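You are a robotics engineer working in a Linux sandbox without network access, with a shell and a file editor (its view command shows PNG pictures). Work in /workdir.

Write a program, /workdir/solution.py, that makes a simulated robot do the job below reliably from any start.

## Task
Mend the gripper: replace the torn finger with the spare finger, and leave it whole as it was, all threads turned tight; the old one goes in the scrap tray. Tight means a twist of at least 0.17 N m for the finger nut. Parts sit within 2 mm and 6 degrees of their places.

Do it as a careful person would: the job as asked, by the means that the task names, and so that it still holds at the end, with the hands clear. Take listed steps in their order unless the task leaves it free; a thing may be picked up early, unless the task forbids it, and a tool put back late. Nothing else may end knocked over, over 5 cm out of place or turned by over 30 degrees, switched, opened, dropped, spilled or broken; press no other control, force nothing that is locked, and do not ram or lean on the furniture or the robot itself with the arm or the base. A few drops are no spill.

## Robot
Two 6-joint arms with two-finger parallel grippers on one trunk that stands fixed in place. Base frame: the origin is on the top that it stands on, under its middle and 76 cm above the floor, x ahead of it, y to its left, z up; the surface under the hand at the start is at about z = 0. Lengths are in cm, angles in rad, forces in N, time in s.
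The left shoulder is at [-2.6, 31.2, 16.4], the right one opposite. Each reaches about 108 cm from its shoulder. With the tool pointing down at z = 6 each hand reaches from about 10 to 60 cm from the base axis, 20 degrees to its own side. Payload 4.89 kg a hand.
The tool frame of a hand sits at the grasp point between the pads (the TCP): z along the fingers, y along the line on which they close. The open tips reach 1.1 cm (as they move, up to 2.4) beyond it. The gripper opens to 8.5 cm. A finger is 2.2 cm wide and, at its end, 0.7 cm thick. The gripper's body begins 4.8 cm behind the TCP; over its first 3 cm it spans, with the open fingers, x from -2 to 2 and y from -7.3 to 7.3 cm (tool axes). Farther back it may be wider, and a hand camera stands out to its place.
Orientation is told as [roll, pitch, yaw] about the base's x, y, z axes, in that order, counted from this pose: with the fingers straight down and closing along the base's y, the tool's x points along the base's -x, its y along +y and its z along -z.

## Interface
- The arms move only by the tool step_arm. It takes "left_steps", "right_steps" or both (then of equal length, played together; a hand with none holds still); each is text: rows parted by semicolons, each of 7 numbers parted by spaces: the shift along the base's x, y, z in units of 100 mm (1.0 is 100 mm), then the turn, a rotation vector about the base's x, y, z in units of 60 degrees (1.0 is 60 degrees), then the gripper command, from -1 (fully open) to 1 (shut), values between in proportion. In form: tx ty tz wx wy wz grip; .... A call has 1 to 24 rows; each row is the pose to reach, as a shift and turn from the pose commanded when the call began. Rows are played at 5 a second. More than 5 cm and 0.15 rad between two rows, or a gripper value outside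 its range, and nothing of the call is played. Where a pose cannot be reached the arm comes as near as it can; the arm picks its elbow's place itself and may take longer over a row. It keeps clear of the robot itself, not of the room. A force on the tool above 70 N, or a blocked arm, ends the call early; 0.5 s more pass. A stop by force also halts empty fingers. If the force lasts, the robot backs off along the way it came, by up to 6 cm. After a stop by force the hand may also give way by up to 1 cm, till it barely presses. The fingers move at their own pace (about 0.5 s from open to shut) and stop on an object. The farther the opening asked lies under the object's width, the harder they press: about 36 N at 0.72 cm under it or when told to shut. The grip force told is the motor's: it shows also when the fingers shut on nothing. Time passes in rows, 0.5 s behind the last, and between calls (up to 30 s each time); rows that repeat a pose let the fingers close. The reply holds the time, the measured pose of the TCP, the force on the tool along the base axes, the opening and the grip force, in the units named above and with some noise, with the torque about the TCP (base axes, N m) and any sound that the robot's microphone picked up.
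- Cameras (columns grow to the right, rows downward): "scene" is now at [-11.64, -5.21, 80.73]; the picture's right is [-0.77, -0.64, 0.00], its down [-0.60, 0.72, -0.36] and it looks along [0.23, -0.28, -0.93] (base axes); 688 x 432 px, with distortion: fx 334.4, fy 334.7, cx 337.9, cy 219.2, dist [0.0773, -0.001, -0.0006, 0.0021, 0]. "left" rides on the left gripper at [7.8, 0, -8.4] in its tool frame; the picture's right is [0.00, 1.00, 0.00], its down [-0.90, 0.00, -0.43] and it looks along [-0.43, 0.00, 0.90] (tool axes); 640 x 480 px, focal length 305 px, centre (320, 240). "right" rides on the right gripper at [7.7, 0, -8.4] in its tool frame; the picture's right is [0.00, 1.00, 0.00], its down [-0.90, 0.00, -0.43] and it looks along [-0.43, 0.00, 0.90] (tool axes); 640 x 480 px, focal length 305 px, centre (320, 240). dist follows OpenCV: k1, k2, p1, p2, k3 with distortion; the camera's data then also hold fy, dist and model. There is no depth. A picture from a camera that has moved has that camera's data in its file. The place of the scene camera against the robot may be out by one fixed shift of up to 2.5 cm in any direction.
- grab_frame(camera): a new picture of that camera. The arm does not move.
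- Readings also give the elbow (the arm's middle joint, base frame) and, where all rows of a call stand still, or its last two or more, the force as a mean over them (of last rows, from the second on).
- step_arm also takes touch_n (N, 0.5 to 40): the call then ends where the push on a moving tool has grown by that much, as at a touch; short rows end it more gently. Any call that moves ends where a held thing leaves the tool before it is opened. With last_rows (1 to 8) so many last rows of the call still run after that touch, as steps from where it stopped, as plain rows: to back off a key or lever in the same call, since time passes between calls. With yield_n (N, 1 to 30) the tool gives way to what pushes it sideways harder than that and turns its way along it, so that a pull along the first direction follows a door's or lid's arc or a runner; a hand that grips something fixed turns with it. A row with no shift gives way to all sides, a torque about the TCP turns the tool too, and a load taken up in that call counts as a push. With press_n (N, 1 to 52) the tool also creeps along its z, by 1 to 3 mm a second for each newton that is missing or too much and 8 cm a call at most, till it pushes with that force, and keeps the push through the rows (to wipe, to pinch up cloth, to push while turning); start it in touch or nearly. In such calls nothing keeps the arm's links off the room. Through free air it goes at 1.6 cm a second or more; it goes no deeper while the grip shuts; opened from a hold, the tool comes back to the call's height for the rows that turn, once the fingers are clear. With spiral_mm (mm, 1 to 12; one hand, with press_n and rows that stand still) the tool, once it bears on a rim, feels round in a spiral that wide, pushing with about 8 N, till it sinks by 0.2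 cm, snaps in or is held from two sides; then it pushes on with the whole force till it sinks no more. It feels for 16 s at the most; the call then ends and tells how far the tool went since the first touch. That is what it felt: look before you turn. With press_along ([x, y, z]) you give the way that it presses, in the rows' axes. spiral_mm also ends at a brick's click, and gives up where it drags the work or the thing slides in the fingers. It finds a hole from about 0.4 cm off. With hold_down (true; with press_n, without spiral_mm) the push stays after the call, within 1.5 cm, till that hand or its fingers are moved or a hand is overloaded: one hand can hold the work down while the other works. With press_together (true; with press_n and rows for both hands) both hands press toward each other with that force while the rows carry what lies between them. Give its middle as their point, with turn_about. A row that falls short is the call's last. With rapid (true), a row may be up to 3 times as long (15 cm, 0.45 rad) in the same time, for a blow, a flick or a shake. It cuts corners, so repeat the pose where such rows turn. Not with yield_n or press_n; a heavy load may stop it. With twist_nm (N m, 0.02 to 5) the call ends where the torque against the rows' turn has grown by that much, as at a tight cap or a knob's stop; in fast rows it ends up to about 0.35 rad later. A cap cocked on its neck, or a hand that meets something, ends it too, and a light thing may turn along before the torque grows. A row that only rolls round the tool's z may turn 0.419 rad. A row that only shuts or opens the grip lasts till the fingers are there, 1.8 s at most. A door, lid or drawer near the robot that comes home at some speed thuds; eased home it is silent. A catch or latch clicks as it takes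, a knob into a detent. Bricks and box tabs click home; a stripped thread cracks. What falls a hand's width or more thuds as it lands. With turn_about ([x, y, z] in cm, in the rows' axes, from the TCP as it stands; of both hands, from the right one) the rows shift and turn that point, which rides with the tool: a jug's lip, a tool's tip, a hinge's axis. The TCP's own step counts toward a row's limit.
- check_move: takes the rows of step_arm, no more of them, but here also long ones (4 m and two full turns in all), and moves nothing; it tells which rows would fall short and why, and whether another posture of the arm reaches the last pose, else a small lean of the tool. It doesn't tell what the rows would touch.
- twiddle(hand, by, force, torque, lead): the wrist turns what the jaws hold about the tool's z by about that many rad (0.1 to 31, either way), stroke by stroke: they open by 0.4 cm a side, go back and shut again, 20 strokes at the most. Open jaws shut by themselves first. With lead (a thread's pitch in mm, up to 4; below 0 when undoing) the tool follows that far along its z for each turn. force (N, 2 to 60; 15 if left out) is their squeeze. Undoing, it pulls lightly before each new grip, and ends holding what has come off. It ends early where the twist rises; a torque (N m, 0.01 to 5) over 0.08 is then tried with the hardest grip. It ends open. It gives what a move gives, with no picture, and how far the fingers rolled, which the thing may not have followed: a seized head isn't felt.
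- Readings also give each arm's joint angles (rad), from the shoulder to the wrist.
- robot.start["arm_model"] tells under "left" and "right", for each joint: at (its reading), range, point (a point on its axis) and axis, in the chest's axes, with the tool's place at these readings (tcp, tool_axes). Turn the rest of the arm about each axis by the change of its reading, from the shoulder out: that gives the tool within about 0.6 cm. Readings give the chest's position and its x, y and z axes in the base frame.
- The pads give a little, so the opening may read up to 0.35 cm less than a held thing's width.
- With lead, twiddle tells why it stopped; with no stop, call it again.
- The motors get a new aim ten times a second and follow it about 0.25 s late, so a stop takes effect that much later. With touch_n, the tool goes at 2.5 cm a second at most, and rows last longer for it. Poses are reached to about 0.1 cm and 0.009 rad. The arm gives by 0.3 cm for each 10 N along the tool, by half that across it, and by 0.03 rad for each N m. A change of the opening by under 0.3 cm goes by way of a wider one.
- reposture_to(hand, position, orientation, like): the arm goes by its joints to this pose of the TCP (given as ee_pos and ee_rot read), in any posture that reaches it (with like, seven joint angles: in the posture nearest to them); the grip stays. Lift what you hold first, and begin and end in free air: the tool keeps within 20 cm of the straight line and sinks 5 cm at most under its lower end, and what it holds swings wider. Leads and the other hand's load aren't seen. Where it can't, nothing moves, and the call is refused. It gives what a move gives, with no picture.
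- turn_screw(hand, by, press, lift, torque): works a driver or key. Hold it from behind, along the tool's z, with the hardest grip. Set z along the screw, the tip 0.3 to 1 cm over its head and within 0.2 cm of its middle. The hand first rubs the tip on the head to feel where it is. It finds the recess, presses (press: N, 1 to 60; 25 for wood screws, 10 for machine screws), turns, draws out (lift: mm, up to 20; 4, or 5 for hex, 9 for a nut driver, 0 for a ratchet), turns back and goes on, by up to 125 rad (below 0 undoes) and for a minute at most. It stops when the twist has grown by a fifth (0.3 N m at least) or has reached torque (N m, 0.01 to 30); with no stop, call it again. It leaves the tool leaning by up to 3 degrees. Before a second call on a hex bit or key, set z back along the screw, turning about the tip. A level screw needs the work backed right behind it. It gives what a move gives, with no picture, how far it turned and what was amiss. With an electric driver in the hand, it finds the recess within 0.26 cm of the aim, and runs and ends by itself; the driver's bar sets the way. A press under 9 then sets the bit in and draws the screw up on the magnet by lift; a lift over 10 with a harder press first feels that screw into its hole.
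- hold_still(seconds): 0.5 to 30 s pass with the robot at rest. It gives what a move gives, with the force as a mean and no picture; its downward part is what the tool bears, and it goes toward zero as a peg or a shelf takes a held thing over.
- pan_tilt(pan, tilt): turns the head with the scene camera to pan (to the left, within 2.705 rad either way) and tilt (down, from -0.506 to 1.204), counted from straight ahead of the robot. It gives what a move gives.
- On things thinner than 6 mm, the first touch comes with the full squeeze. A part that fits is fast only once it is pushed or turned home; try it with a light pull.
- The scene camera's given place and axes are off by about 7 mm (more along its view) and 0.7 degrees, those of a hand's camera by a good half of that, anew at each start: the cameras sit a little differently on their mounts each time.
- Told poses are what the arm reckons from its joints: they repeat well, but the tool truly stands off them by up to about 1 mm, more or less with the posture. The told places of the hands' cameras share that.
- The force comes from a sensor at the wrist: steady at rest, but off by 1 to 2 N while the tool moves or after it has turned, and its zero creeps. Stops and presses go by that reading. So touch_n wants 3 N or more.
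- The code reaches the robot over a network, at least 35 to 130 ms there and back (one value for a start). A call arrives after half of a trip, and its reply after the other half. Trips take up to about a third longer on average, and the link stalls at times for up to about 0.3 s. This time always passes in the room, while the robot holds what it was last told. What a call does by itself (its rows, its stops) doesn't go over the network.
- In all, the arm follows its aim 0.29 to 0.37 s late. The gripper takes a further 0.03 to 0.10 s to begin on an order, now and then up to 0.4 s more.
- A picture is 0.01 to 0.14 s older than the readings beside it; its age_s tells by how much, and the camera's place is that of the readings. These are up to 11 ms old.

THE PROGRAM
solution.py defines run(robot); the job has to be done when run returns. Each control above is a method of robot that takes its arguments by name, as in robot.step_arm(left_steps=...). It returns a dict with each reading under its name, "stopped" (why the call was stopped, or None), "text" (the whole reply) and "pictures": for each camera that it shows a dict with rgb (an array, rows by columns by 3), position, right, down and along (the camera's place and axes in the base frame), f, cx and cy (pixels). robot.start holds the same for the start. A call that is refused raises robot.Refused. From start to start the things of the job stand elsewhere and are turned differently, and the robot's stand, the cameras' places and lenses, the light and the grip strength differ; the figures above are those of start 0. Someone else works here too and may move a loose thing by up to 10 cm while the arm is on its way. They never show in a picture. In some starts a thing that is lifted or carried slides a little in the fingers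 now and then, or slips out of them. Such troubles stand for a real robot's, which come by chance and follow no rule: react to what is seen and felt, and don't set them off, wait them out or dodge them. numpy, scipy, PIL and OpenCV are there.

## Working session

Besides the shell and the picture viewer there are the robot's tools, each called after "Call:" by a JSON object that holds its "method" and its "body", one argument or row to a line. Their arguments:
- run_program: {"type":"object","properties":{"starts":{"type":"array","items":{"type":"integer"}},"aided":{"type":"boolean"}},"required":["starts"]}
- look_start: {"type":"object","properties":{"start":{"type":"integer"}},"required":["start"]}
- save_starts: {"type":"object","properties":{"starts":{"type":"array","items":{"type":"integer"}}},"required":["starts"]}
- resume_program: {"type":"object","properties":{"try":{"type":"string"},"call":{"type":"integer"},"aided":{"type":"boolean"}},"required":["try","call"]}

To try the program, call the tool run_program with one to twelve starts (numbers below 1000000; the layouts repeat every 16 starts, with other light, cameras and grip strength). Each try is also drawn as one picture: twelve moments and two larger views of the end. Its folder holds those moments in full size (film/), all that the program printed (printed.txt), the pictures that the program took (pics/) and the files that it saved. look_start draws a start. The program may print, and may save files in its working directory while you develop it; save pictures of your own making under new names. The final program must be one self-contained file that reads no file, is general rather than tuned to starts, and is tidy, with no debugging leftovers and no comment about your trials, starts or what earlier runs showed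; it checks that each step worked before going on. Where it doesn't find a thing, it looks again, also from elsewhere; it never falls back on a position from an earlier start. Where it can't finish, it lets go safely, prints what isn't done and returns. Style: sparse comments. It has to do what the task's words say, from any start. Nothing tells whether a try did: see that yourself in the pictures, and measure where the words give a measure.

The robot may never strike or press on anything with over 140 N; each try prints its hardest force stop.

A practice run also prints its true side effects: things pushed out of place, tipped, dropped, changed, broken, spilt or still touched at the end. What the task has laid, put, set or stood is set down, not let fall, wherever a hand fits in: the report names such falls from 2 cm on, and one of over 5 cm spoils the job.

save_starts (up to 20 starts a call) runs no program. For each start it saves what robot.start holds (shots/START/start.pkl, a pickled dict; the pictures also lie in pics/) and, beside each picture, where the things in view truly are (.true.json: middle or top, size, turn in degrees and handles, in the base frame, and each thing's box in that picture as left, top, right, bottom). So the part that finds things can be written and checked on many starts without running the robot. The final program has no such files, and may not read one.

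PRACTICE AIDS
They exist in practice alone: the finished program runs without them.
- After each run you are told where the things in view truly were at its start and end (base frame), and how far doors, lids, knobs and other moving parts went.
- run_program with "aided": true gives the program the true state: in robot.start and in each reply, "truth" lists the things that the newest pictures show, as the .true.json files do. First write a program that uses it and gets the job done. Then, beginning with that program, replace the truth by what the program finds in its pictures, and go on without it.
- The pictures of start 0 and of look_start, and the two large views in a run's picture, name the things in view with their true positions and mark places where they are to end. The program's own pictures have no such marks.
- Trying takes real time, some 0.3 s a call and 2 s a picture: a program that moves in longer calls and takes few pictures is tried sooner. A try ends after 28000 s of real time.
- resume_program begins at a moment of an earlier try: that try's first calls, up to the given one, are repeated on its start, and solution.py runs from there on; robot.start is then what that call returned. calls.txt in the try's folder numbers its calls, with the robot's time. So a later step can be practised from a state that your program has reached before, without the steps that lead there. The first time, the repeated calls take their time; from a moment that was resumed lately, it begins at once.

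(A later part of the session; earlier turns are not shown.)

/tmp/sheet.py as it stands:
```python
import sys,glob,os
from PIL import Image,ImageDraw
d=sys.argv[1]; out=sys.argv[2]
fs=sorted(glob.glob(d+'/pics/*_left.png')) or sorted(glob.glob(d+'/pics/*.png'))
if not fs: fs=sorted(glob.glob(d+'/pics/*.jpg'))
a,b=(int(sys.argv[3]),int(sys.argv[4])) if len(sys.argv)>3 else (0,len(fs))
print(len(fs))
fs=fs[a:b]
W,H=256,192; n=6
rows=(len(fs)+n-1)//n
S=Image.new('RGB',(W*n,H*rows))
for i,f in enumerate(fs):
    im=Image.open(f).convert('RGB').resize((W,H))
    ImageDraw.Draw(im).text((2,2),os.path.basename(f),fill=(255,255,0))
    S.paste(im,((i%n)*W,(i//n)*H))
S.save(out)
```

View /tmp/s411.png

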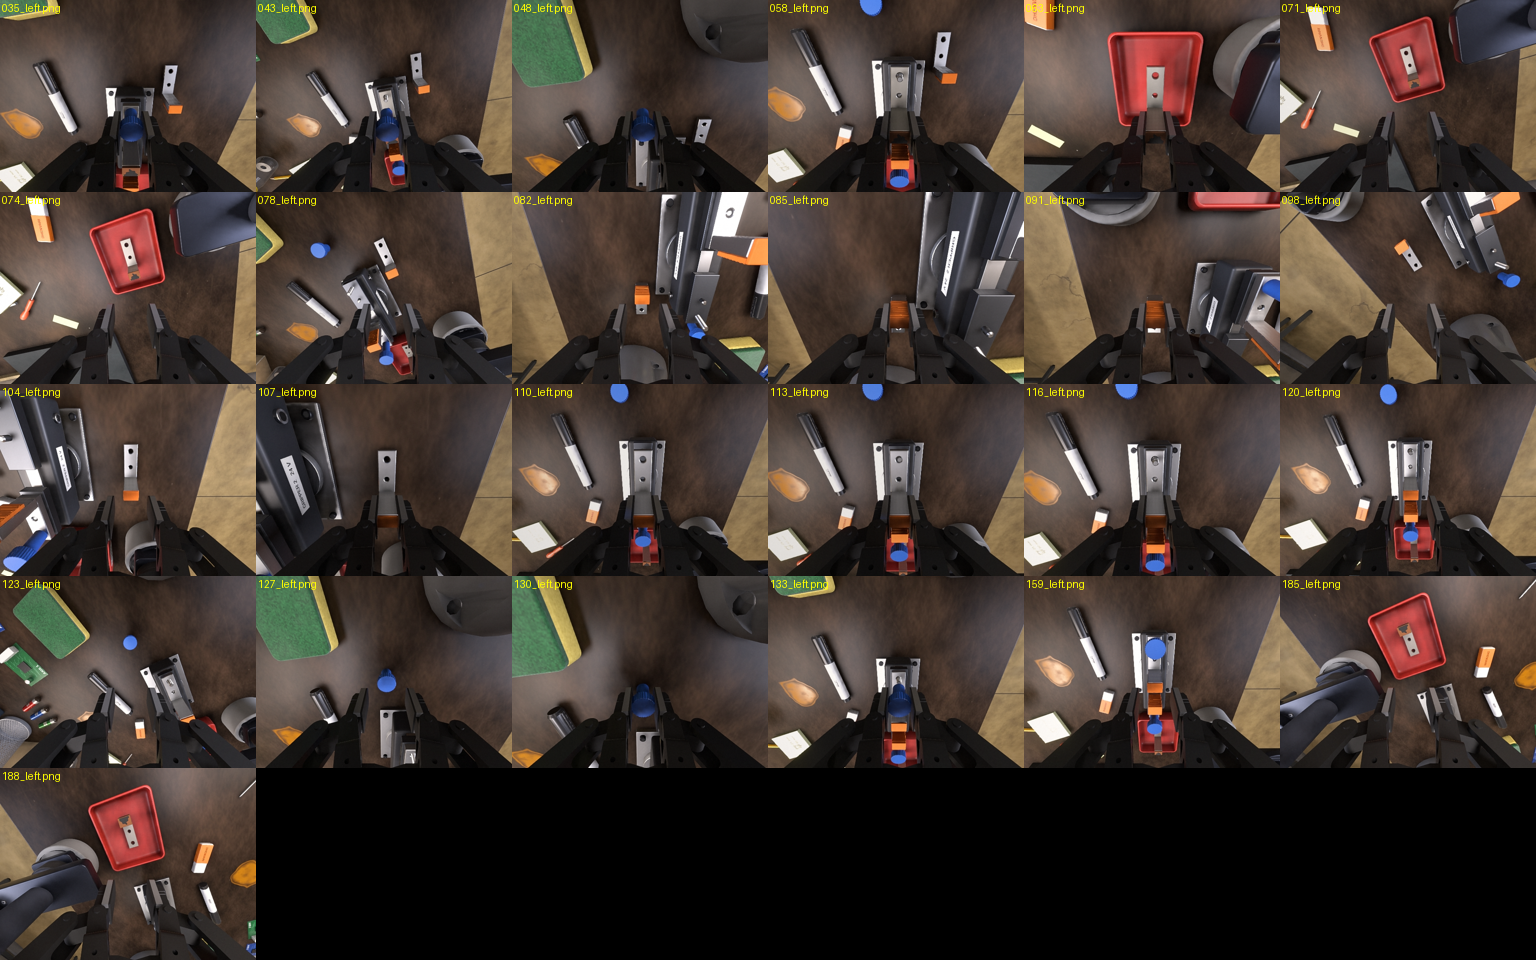

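View /tmp/s412.png

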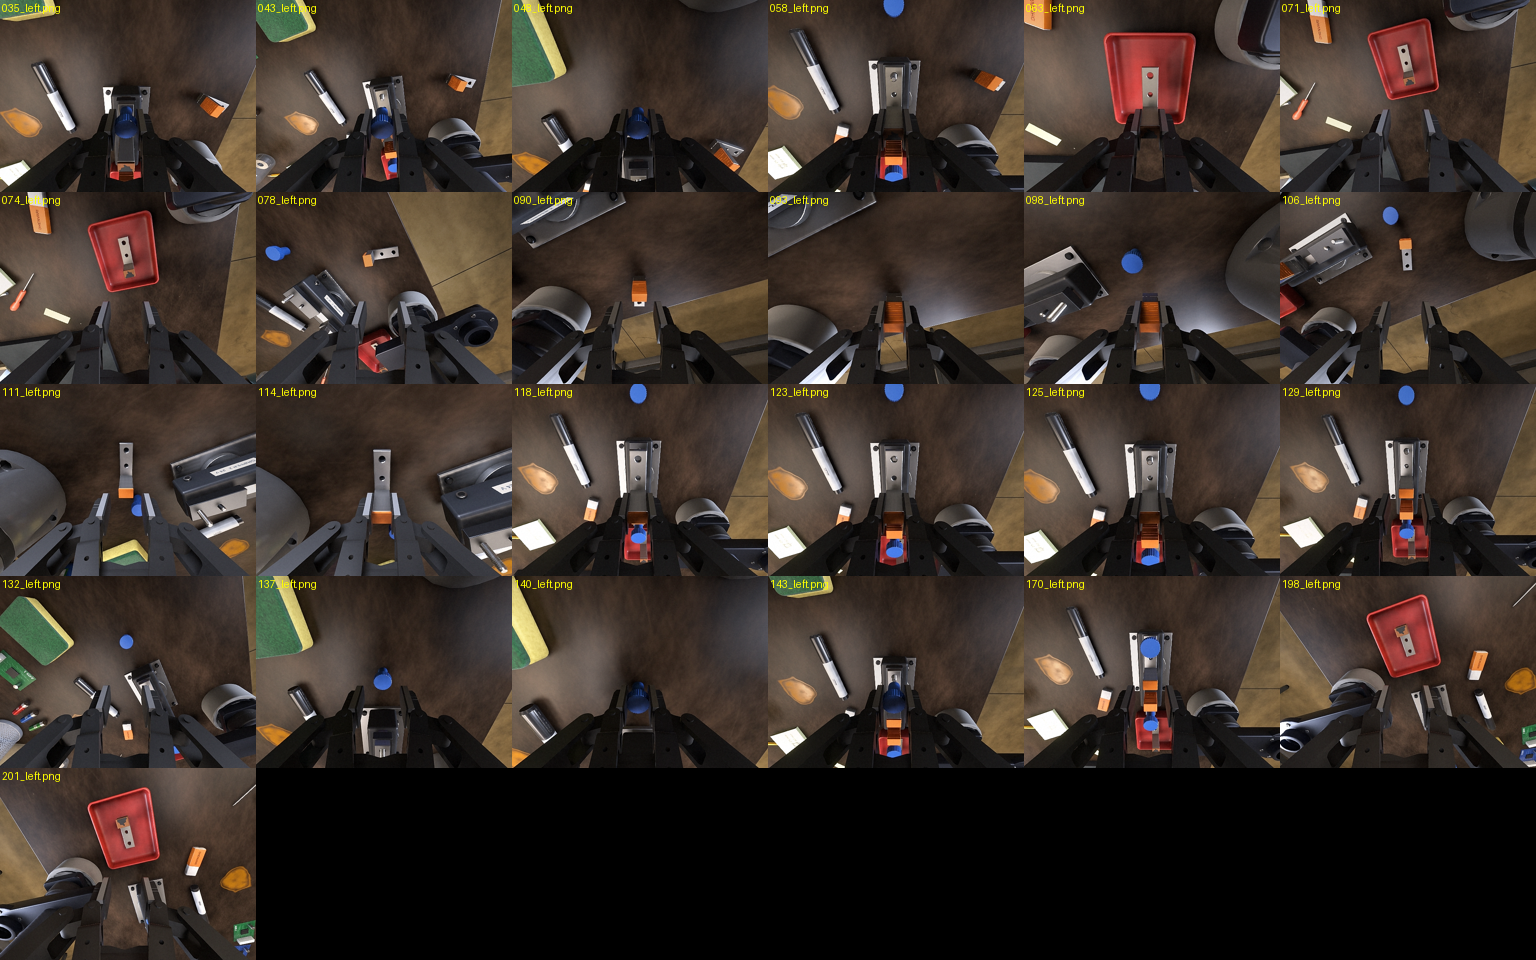

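View /tmp/s413.png

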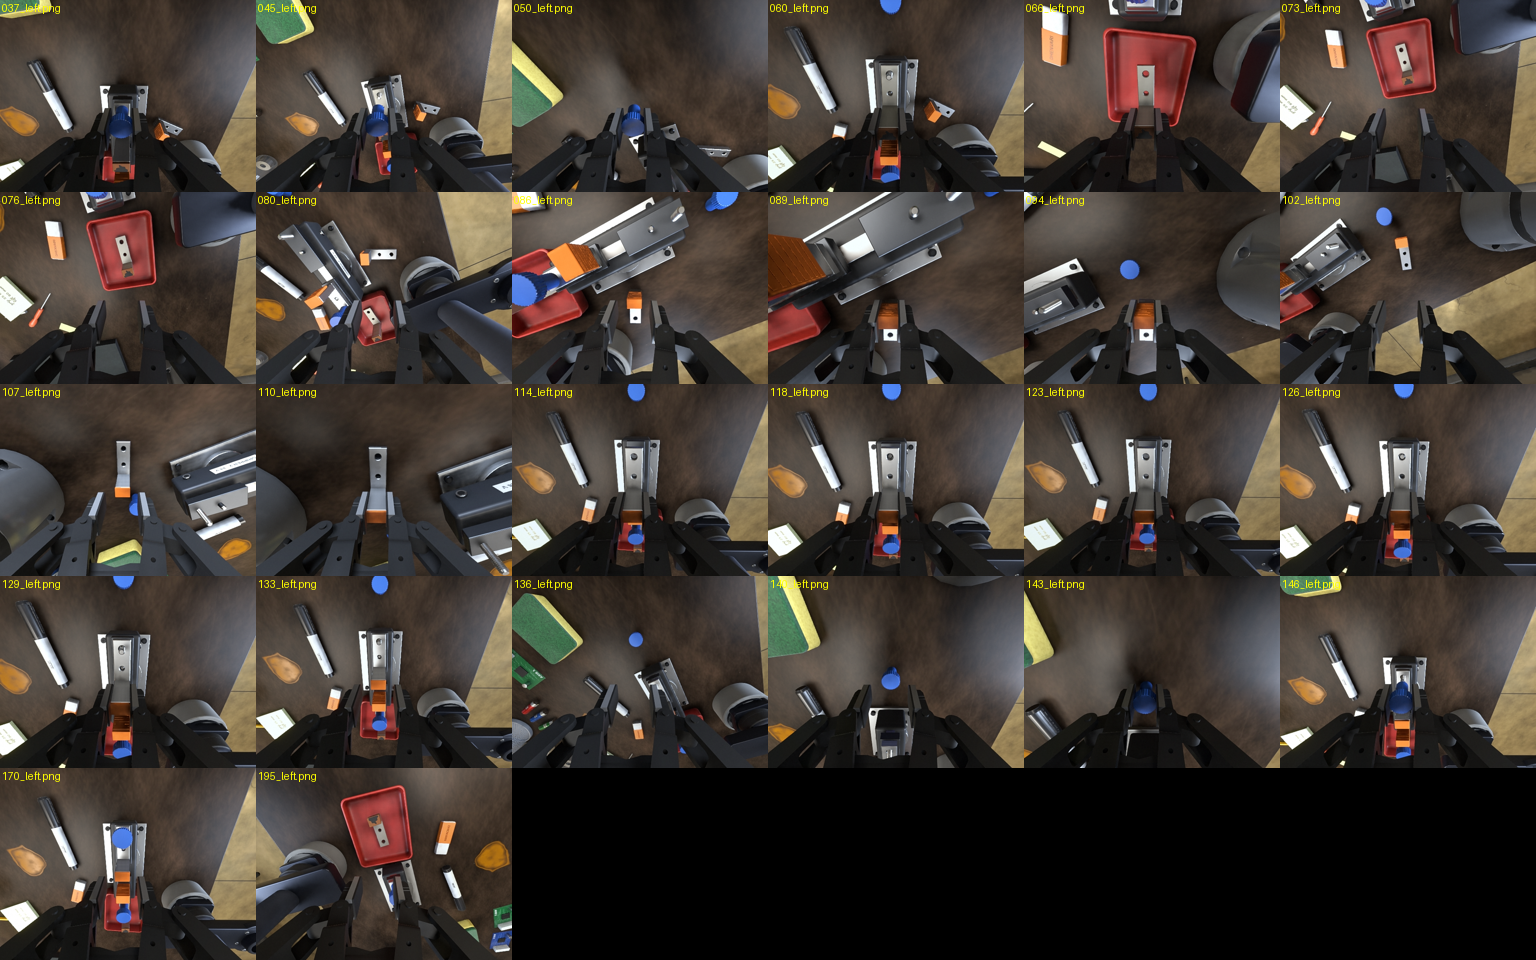

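Call:
{"method": "run_program", "body": {
  "starts": [418,419,420,421,422,423]
}}

```text
start 418: the program ran to its end; ended at 630 s after 203 calls; force stops 0; side effects: none; picture: runs/031_start418/film.png
truly, at the start (base frame, cm): gripper finger middle [14.0, -16.9, 9.0], turned 90.0 degrees; spare finger middle [8.3, -19.5, 2.4], turned -77.0 degrees; finger nut middle [14.0, -14.9, 9.0], turned -90.0 degrees; torn finger middle [14.0, -25.1, 9.0], turned -90.0 degrees; scrap top [12.8, -2.5, 0.4], turned -90.0 degrees; parts bag middle [65.6, -19.8, 5.6]; yellow jar lid middle [51.2, -9.4, 8.5], turned -90.0 degrees; pen pot middle [55.0, -27.0, 4.9], turned -90.0 degrees; pulley pack middle [66.0, -20.5, 2.8], turned -123.0 degrees; charger plus contact middle [59.7, -35.0, 2.4], slid to -0.0 (shut 0.0, open 0.2); charger minus contact middle [54.7, -35.0, 2.4], slid to -0.0 (shut 0.0, open 0.2); cell charger middle [58.0, -35.0, 1.2], turned -90.0 degrees; washer jar middle [51.2, -9.4, 4.8], turned -90.0 degrees; parts carton middle [65.2, -13.4, 4.6], turned -124.0 degrees; coupler pack middle [58.3, -15.4, 2.0], turned -124.0 degrees; parts bag middle [69.3, -10.7, 4.2]
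truly, at the end (base frame, cm): gripper finger middle [14.0, -16.9, 9.0], turned 90.0 degrees; spare finger middle [14.0, -25.0, 9.0], turned -90.0 degrees; finger nut middle [14.0, -14.9, 9.0], turned -109.0 degrees; finger nut middle [14.0, -27.1, 9.0], turned 52.0 degrees; torn finger middle [12.8, -2.5, 2.8], turned -89.0 degrees; scrap top [12.8, -2.5, 0.4], turned -90.0 degrees; scrap tray middle [12.8, -2.5, 1.4], turned -90.0 degrees; eraser middle [25.0, -12.0, 0.6], turned -110.0 degrees; marker pen middle [26.0, -25.0, 0.9], turned -78.0 degrees; small screwdriver middle [36.3, 0.6, 0.7], turned -53.0 degrees; aa battery middle [45.0, -24.8, 0.7], turned 0.0 degrees; sponge middle [27.0, -42.0, 1.6]
truly, parts that move: charger plus contact slides from 0 (shut) to 2 (open) mm: -0 at the start, -0 to -0 on the way, -0 at the end; charger minus contact slides from 0 (shut) to 2 (open) mm: -0 at the start, -0 to -0 on the way, -0 at the end

start 419: the program ran to its end; ended at 558 s after 162 calls; force stops 0; side effects: none; picture: runs/031_start419/film.png
truly, at the start (base frame, cm): gripper finger middle [14.0, -7.0, 9.0], turned 90.0 degrees; spare finger middle [12.2, -25.5, 2.4], turned 82.0 degrees; finger nut middle [14.0, -4.9, 9.0], turned -90.0 degrees; finger nut middle [14.0, -17.1, 9.0], turned -90.0 degrees; torn finger middle [14.0, -15.1, 9.0], turned -90.0 degrees; scrap top [12.8, 7.5, 0.4], turned -90.0 degrees; yellow jar lid middle [51.2, 0.6, 8.5], turned -90.0 degrees; washer jar middle [51.2, 0.6, 4.8], turned -90.0 degrees; aa battery middle [45.0, -14.8, 0.7], turned 0.0 degrees; sticky note pad middle [41.0, 6.1, 0.9], turned -70.0 degrees; steel washer middle [51.1, 0.5, 1.5], turned -30.0 degrees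; pen pot middle [55.0, -17.0, 4.9], turned -90.0 degrees; aa battery middle [44.6, -18.2, 0.7], turned 5.0 degrees; eraser middle [25.0, -2.0, 0.6], turned -110.0 degrees; marker pen middle [26.0, -15.0, 0.9], turned -78.0 degrees; yellow pencil middle [46.4, 7.4, 0.4], turned -92.0 degrees
truly, at the end (base frame, cm): gripper finger middle [14.0, -7.0, 9.0], turned 90.0 degrees; spare finger middle [14.0, -15.1, 9.0], turned -90.0 degrees; finger nut middle [14.0, -4.9, 9.0], turned -115.0 degrees; finger nut middle [14.0, -17.1, 9.0], turned 70.0 degrees; torn finger middle [12.9, 7.4, 2.8], turned -90.0 degrees; scrap top [12.8, 7.5, 0.4], turned -90.0 degrees; scrap tray middle [12.8, 7.5, 1.4], turned -90.0 degrees; eraser middle [25.0, -2.0, 0.6], turned -110.0 degrees; marker pen middle [26.0, -15.0, 0.9], turned -78.0 degrees; small screwdriver middle [36.3, 10.6, 0.7], turned -53.0 degrees; sticky note pad middle [41.0, 6.1, 0.9], turned -70.0 degrees; yellow jar lid middle [51.2, 0.6, 8.5], turned -90.0 degrees; washer jar middle [51.2, 0.6, 4.8], turned -90.0 degrees; aa battery middle [45.0, -14.8, 0.7], turned 0.0 degrees; sponge middle [27.0, -32.0, 1.6]; steel washer middle [51.1, 0.5, 1.5], turned -30.0 degrees

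start 420: the program ran to its end; ended at 584 s after 173 calls; force stops 0; side effects: none; picture: runs/031_start420/film.png
truly, at the start (base frame, cm): gripper finger middle [14.0, -11.9, 9.0], turned 90.0 degrees; spare finger middle [18.3, -30.9, 2.4], turned -151.0 degrees; finger nut middle [14.0, -9.9, 9.0], turned -90.0 degrees; finger nut middle [14.0, -22.1, 9.0], turned -90.0 degrees; torn finger middle [14.0, -20.1, 9.0], turned -90.0 degrees; scrap top [12.8, 2.5, 0.4], turned -90.0 degrees; yellow jar lid middle [51.2, -4.4, 8.5], turned -90.0 degrees; washer jar middle [51.2, -4.4, 4.8], turned -90.0 degrees; sticky note pad middle [41.0, 1.1, 0.9], turned -70.0 degrees; steel washer middle [51.1, -4.5, 1.5], turned -30.0 degrees; yellow pencil middle [46.4, 2.4, 0.4], turned -92.0 degrees; driver bit middle [42.9, 5.2, 0.3], turned -88.0 degrees; small screwdriver middle [36.3, 5.6, 0.7], turned -53.0 degrees; eraser middle [25.0, -7.0, 0.6], turned -110.0 degrees; aa battery middle [45.0, -19.8, 0.7], turned 0.0 degrees; coupler pack middle [58.3, -10.4, 2.0], turned -124.0 degrees
truly, at the end (base frame, cm): gripper finger middle [14.0, -11.9, 9.0], turned 90.0 degrees; spare finger middle [14.0, -20.1, 9.0], turned -90.0 degrees; finger nut middle [14.0, -9.9, 9.0], turned -112.0 degrees; finger nut middle [14.0, -22.1, 9.0], turned 32.0 degrees; torn finger middle [12.8, 2.4, 2.8], turned -90.0 degrees; scrap top [12.8, 2.5, 0.4], turned -90.0 degrees; scrap tray middle [12.8, 2.5, 1.4], turned -90.0 degrees; eraser middle [25.0, -7.0, 0.6], turned -110.0 degrees; marker pen middle [26.0, -20.0, 0.9], turned -78.0 degrees; small screwdriver middle [36.3, 5.6, 0.7], turned -53.0 degrees; yellow jar lid middle [51.2, -4.4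, 8.5], turned -90.0 degrees; aa battery middle [45.0, -19.8, 0.7], turned 0.0 degrees; sponge middle [27.0, -37.0, 1.6]

start 421: the program ran to its end; ended at 647 s after 200 calls; force stops 0; side effects: none; picture: runs/031_start421/film.png
truly, at the start (base frame, cm): gripper finger middle [14.0, -6.9, 9.0], turned 90.0 degrees; spare finger middle [4.7, -13.3, 2.4], turned 27.0 degrees; finger nut middle [14.0, -4.9, 9.0], turned -90.0 degrees; finger nut middle [14.0, -17.1, 9.0], turned -90.0 degrees; torn finger middle [14.0, -15.1, 9.0], turned -90.0 degrees; scrap top [12.8, 7.5, 0.4], turned -90.0 degrees; flux remover bottle trigger middle [29.0, -50.9, 18.0], turned to -0.0 degrees (shut 0.0, open 20.0); flux remover bottle middle [28.0, -48.0, 11.2], turned 110.0 degrees; yellow jar lid middle [51.2, 0.6, 8.5], turned -90.0 degrees; preheater dial middle [47.3, -45.5, 2.7], turned to 0.0 degrees (shut 0.0, open 180.0); circuit board middle [39.0, -40.0, 0.7], turned -94.0 degrees; washer jar middle [51.2, 0.6, 4.8], turned -90.0 degrees; circuit board middle [39.0, -29.0, 0.7], turned -84.0 degrees; sticky note pad middle [41.0, 6.1, 0.9], turned -70.0 degrees; steel washer middle [51.1, 0.5, 1.5], turned -30.0 degrees; sponge middle [27.0, -32.0, 1.6]
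truly, at the end (base frame, cm): gripper finger middle [14.0, -6.9, 9.0], turned 90.0 degrees; spare finger middle [14.0, -15.1, 9.0], turned -90.0 degrees; finger nut middle [14.0, -4.9, 9.0], turned -110.0 degrees; finger nut middle [14.0, -17.1, 9.0], turned 45.0 degrees; torn finger middle [12.8, 7.5, 2.8], turned -90.0 degrees; scrap top [12.8, 7.5, 0.4], turned -90.0 degrees; scrap tray middle [12.8, 7.5, 1.4], turned -90.0 degrees; eraser middle [25.0, -2.0, 0.6], turned -110.0 degrees; marker pen middle [26.0, -15.0, 0.9], turned -78.0 degrees; small screwdriver middle [36.3, 10.6, 0.7], turned -53.0 degrees; sticky note pad middle [41.0, 6.1, 0.9], turned -70.0 degrees; yellow jar lid middle [51.2, 0.6, 8.5], turned -90.0 degrees; washer jar middle [51.2, 0.6, 4.8], turned -90.0 degrees; aa battery middle [45.0, -14.8, 0.7], turned 0.0 degrees; sponge middle [27.0, -32.0, 1.6]; steel washer middle [51.1, 0.5, 1.5], turned -30.0 degrees
truly, parts that move: flux remover bottle trigger turns from 0 (shut) to 20 (open) degrees: -0 at the start, -0 to -0 on the way, -0 at the end; preheater dial turns from 0 (shut) to 180 (open) degrees: 0 at the start, 0 to 0 on the way, 0 at the end

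start 422: the program ran to its end; ended at 53 s after 49 calls; force stops 0; side effects: none; picture: runs/031_start422/film.png
truly, at the start (base frame, cm): gripper finger middle [14.0, -7.0, 9.0], turned 90.0 degrees; spare finger middle [13.1, -22.4, 2.4], turned -172.0 degrees; finger nut middle [14.0, -4.9, 9.0], turned -90.0 degrees; finger nut middle [14.0, -17.1, 9.0], turned -90.0 degrees; torn finger middle [14.0, -15.1, 9.0], turned -90.0 degrees; scrap top [12.8, 7.5, 0.4], turned -90.0 degrees; yellow jar lid middle [51.2, 0.6, 8.5], turned -90.0 degrees; washer jar middle [51.2, 0.6, 4.8], turned -90.0 degrees; steel washer middle [51.1, 0.5, 1.5], turned -30.0 degrees; coupler pack middle [58.3, -5.4, 2.0], turned -124.0 degrees; pen pot middle [55.0, -17.0, 4.9], turned -90.0 degrees; sticky note pad middle [41.0, 6.1, 0.9], turned -70.0 degrees; parts bag middle [65.6, -9.9, 5.6]; yellow pencil middle [46.4, 7.4, 0.4], turned -92.0 degrees; aa battery middle [45.0, -14.8, 0.7], turned 0.0 degrees; parts carton middle [65.2, -3.4, 4.6], turned -124.0 degrees
truly, at the end (base frame, cm): gripper finger middle [14.0, -7.0, 9.0], turned 90.0 degrees; spare finger middle [13.1, -22.4, 2.4], turned -172.0 degrees; finger nut middle [14.0, -4.9, 9.0], turned -90.0 degrees; finger nut middle [14.0, -17.1, 9.0], turned -90.0 degrees; torn finger middle [14.0, -15.1, 9.0], turned -90.0 degrees; scrap top [12.8, 7.5, 0.4], turned -90.0 degrees; marker pen middle [26.0, -15.0, 0.9], turned -78.0 degrees; sponge middle [27.0, -32.0, 1.6]; flux remover bottle trigger middle [29.0, -50.9, 18.0], turned to -0.0 degrees (shut 0.0, open 20.0); flux remover bottle middle [28.0, -48.0, 11.2], turned 110.0 degrees; eraser middle [25.0, -2.0, 0.6],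 turned -110.0 degrees; circuit board middle [39.0, -29.0, 0.7], turned -84.0 degrees; aa battery middle [44.2, -21.2, 0.7], turned 10.0 degrees; aa battery middle [44.6, -18.2, 0.7], turned 5.0 degrees; scrap tray middle [12.8, 7.5, 1.4], turned -90.0 degrees; aa battery middle [45.0, -14.8, 0.7], turned 0.0 degrees
truly, parts that move: flux remover bottle trigger turns from 0 (shut) to 20 (open) degrees: -0 at the start, -0 to -0 on the way, -0 at the end
Stopped: the gripper to be mended was not found. Not done: find the parts, take the nut off, put the torn finger in the scrap tray, fit the spare finger, screw its nut on tight, tighten the other finger's nut, see that the torn finger is still in the tray.

start 423: the program ran to its end; ended at 614 s after 178 calls; force stops 0; side effects: none; picture: runs/031_start423/film.png
truly, at the start (base frame, cm): gripper finger middle [14.0, -7.0, 9.0], turned 90.0 degrees; spare finger middle [17.2, -21.0, 2.4], turned 14.0 degrees; finger nut middle [14.0, -4.9, 9.0], turned -90.0 degrees; finger nut middle [14.0, -17.1, 9.0], turned -90.0 degrees; torn finger middle [14.0, -15.1, 9.0], turned -90.0 degrees; scrap top [12.8, 7.5, 0.4], turned -90.0 degrees; flux remover bottle middle [28.0, -48.0, 11.2], turned 110.0 degrees; yellow jar lid middle [51.2, 0.6, 8.5], turned -90.0 degrees; preheater dial middle [47.3, -45.5, 2.7], turned to 0.0 degrees (shut 0.0, open 180.0); washer jar middle [51.2, 0.6, 4.8], turned -90.0 degrees; circuit board middle [39.0, -40.0, 0.7], turned -94.0 degrees; steel washer middle [51.1, 0.5, 1.5], turned -30.0 degrees; pen pot middle [55.0, -17.0, 4.9], turned -90.0 degrees; parts bag middle [65.6, -9.9, 5.6]; coupler pack middle [58.3, -5.4, 2.0], turned -124.0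 degrees; aa battery middle [45.0, -14.8, 0.7], turned 0.0 degrees
truly, at the end (base frame, cm): gripper finger middle [14.0, -7.0, 9.0], turned 90.0 degrees; spare finger middle [14.0, -15.1, 9.0], turned -90.0 degrees; finger nut middle [14.0, -4.9, 9.0], turned -110.0 degrees; finger nut middle [14.0, -17.1, 9.0], turned -36.0 degrees; torn finger middle [12.8, 7.4, 2.8], turned -90.0 degrees; scrap top [12.8, 7.5, 0.4], turned -90.0 degrees; scrap tray middle [12.8, 7.5, 1.4], turned -90.0 degrees; eraser middle [25.0, -2.0, 0.6], turned -110.0 degrees; marker pen middle [26.0, -15.0, 0.9], turned -78.0 degrees; small screwdriver middle [36.3, 10.6, 0.7], turned -53.0 degrees; yellow jar lid middle [51.2, 0.6, 8.5], turned -90.0 degrees; washer jar middle [51.2, 0.6, 4.8], turned -90.0 degrees; aa battery middle [45.0, -14.8, 0.7], turned 0.0 degrees; sponge middle [27.0, -32.0, 1.6]; steel washer middle [51.1, 0.5, 1.5], turned -30.0 degrees
truly, parts that move: preheater dial turns from 0 (shut) to 180 (open) degrees: 0 at the start, 0 to 0 on the way, 0 at the end
```

```bash
cd /workdir && python3 /tmp/sheet.py runs/031_start422 /tmp/s422.png && ls runs/031_start422/pics && ls dev && cat dev/build.sh && wc -l dev/p*.py
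```

```text
16
000_left.json
000_left.png
000_right.json
000_right.png
000_scene.json
000_scene.png
007_left.json
007_left.png
011_left.json
011_left.png
014_left.json
014_left.png
018_left.json
018_left.png
021_left.json
021_left.png
025_left.json
025_left.png
028_left.json
028_left.png
032_left.json
032_left.png
035_left.json
035_left.png
039_left.json
039_left.png
042_left.json
042_left.png
045_left.json
045_left.png
049_left.json
049_left.png
052_left.json
052_left.png
056_left.json
056_left.png
base.py
build.sh
extra_curve.py
extra_drop.py
extra_other.py
extra_reach.py
final_v1.py
geo0.py
geo1.py
lib.py
logs.py
mont.py
off.py
p1_vision.bak15
p1_vision.bak22
p1_vision.bak25
p1_vision.bak29
p1_vision.py
p2_arm.bak15
p2_arm.bak16
p2_arm.bak22
p2_arm.bak25
p2_arm.bak29
p2_arm.py
p3_job.bak15
p3_job.bak16
p3_job.bak22
p3_job.bak25
p3_job.bak29
p3_job.py
st.pkl
t1.py
t2.py
t3.py
t_cover.py
t_hand.py
t_hand2.py
t_hand3.py
t_joint.py
t_lean.py
t_metal.py
t_metal2.py
t_moves.py
t_torn.py
t_torn2.py
tail.py
vis.py
#!/bin/bash
# [EXTRA=file] build.sh final | debug [state.pkl]
S=$([ -n "$2" ] && realpath "$2"); X=$([ -n "$EXTRA" ] && realpath "$EXTRA"); cd /workdir/dev
cat p1_vision.py p2_arm.py p3_job.py > lib.py
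cp lib.py ../solution.py
if [ "$1" != final ]; then
  if [ -n "$2" ]; then sed "s|^#RESUME_HERE|RESUME = '$(base64 -w0 "$S")'|" tail.py; else cat tail.py; fi | sed "/^#EXTRA_HERE/r ${X:-/dev/null}" >> ../solution.py
fi
python3 -c "import ast;ast.parse(open('/workdir/solution.py').read())" && wc -l ../solution.py
  667 dev/p1_vision.py
  180 dev/p2_arm.py
  800 dev/p3_job.py
 1647 total
```

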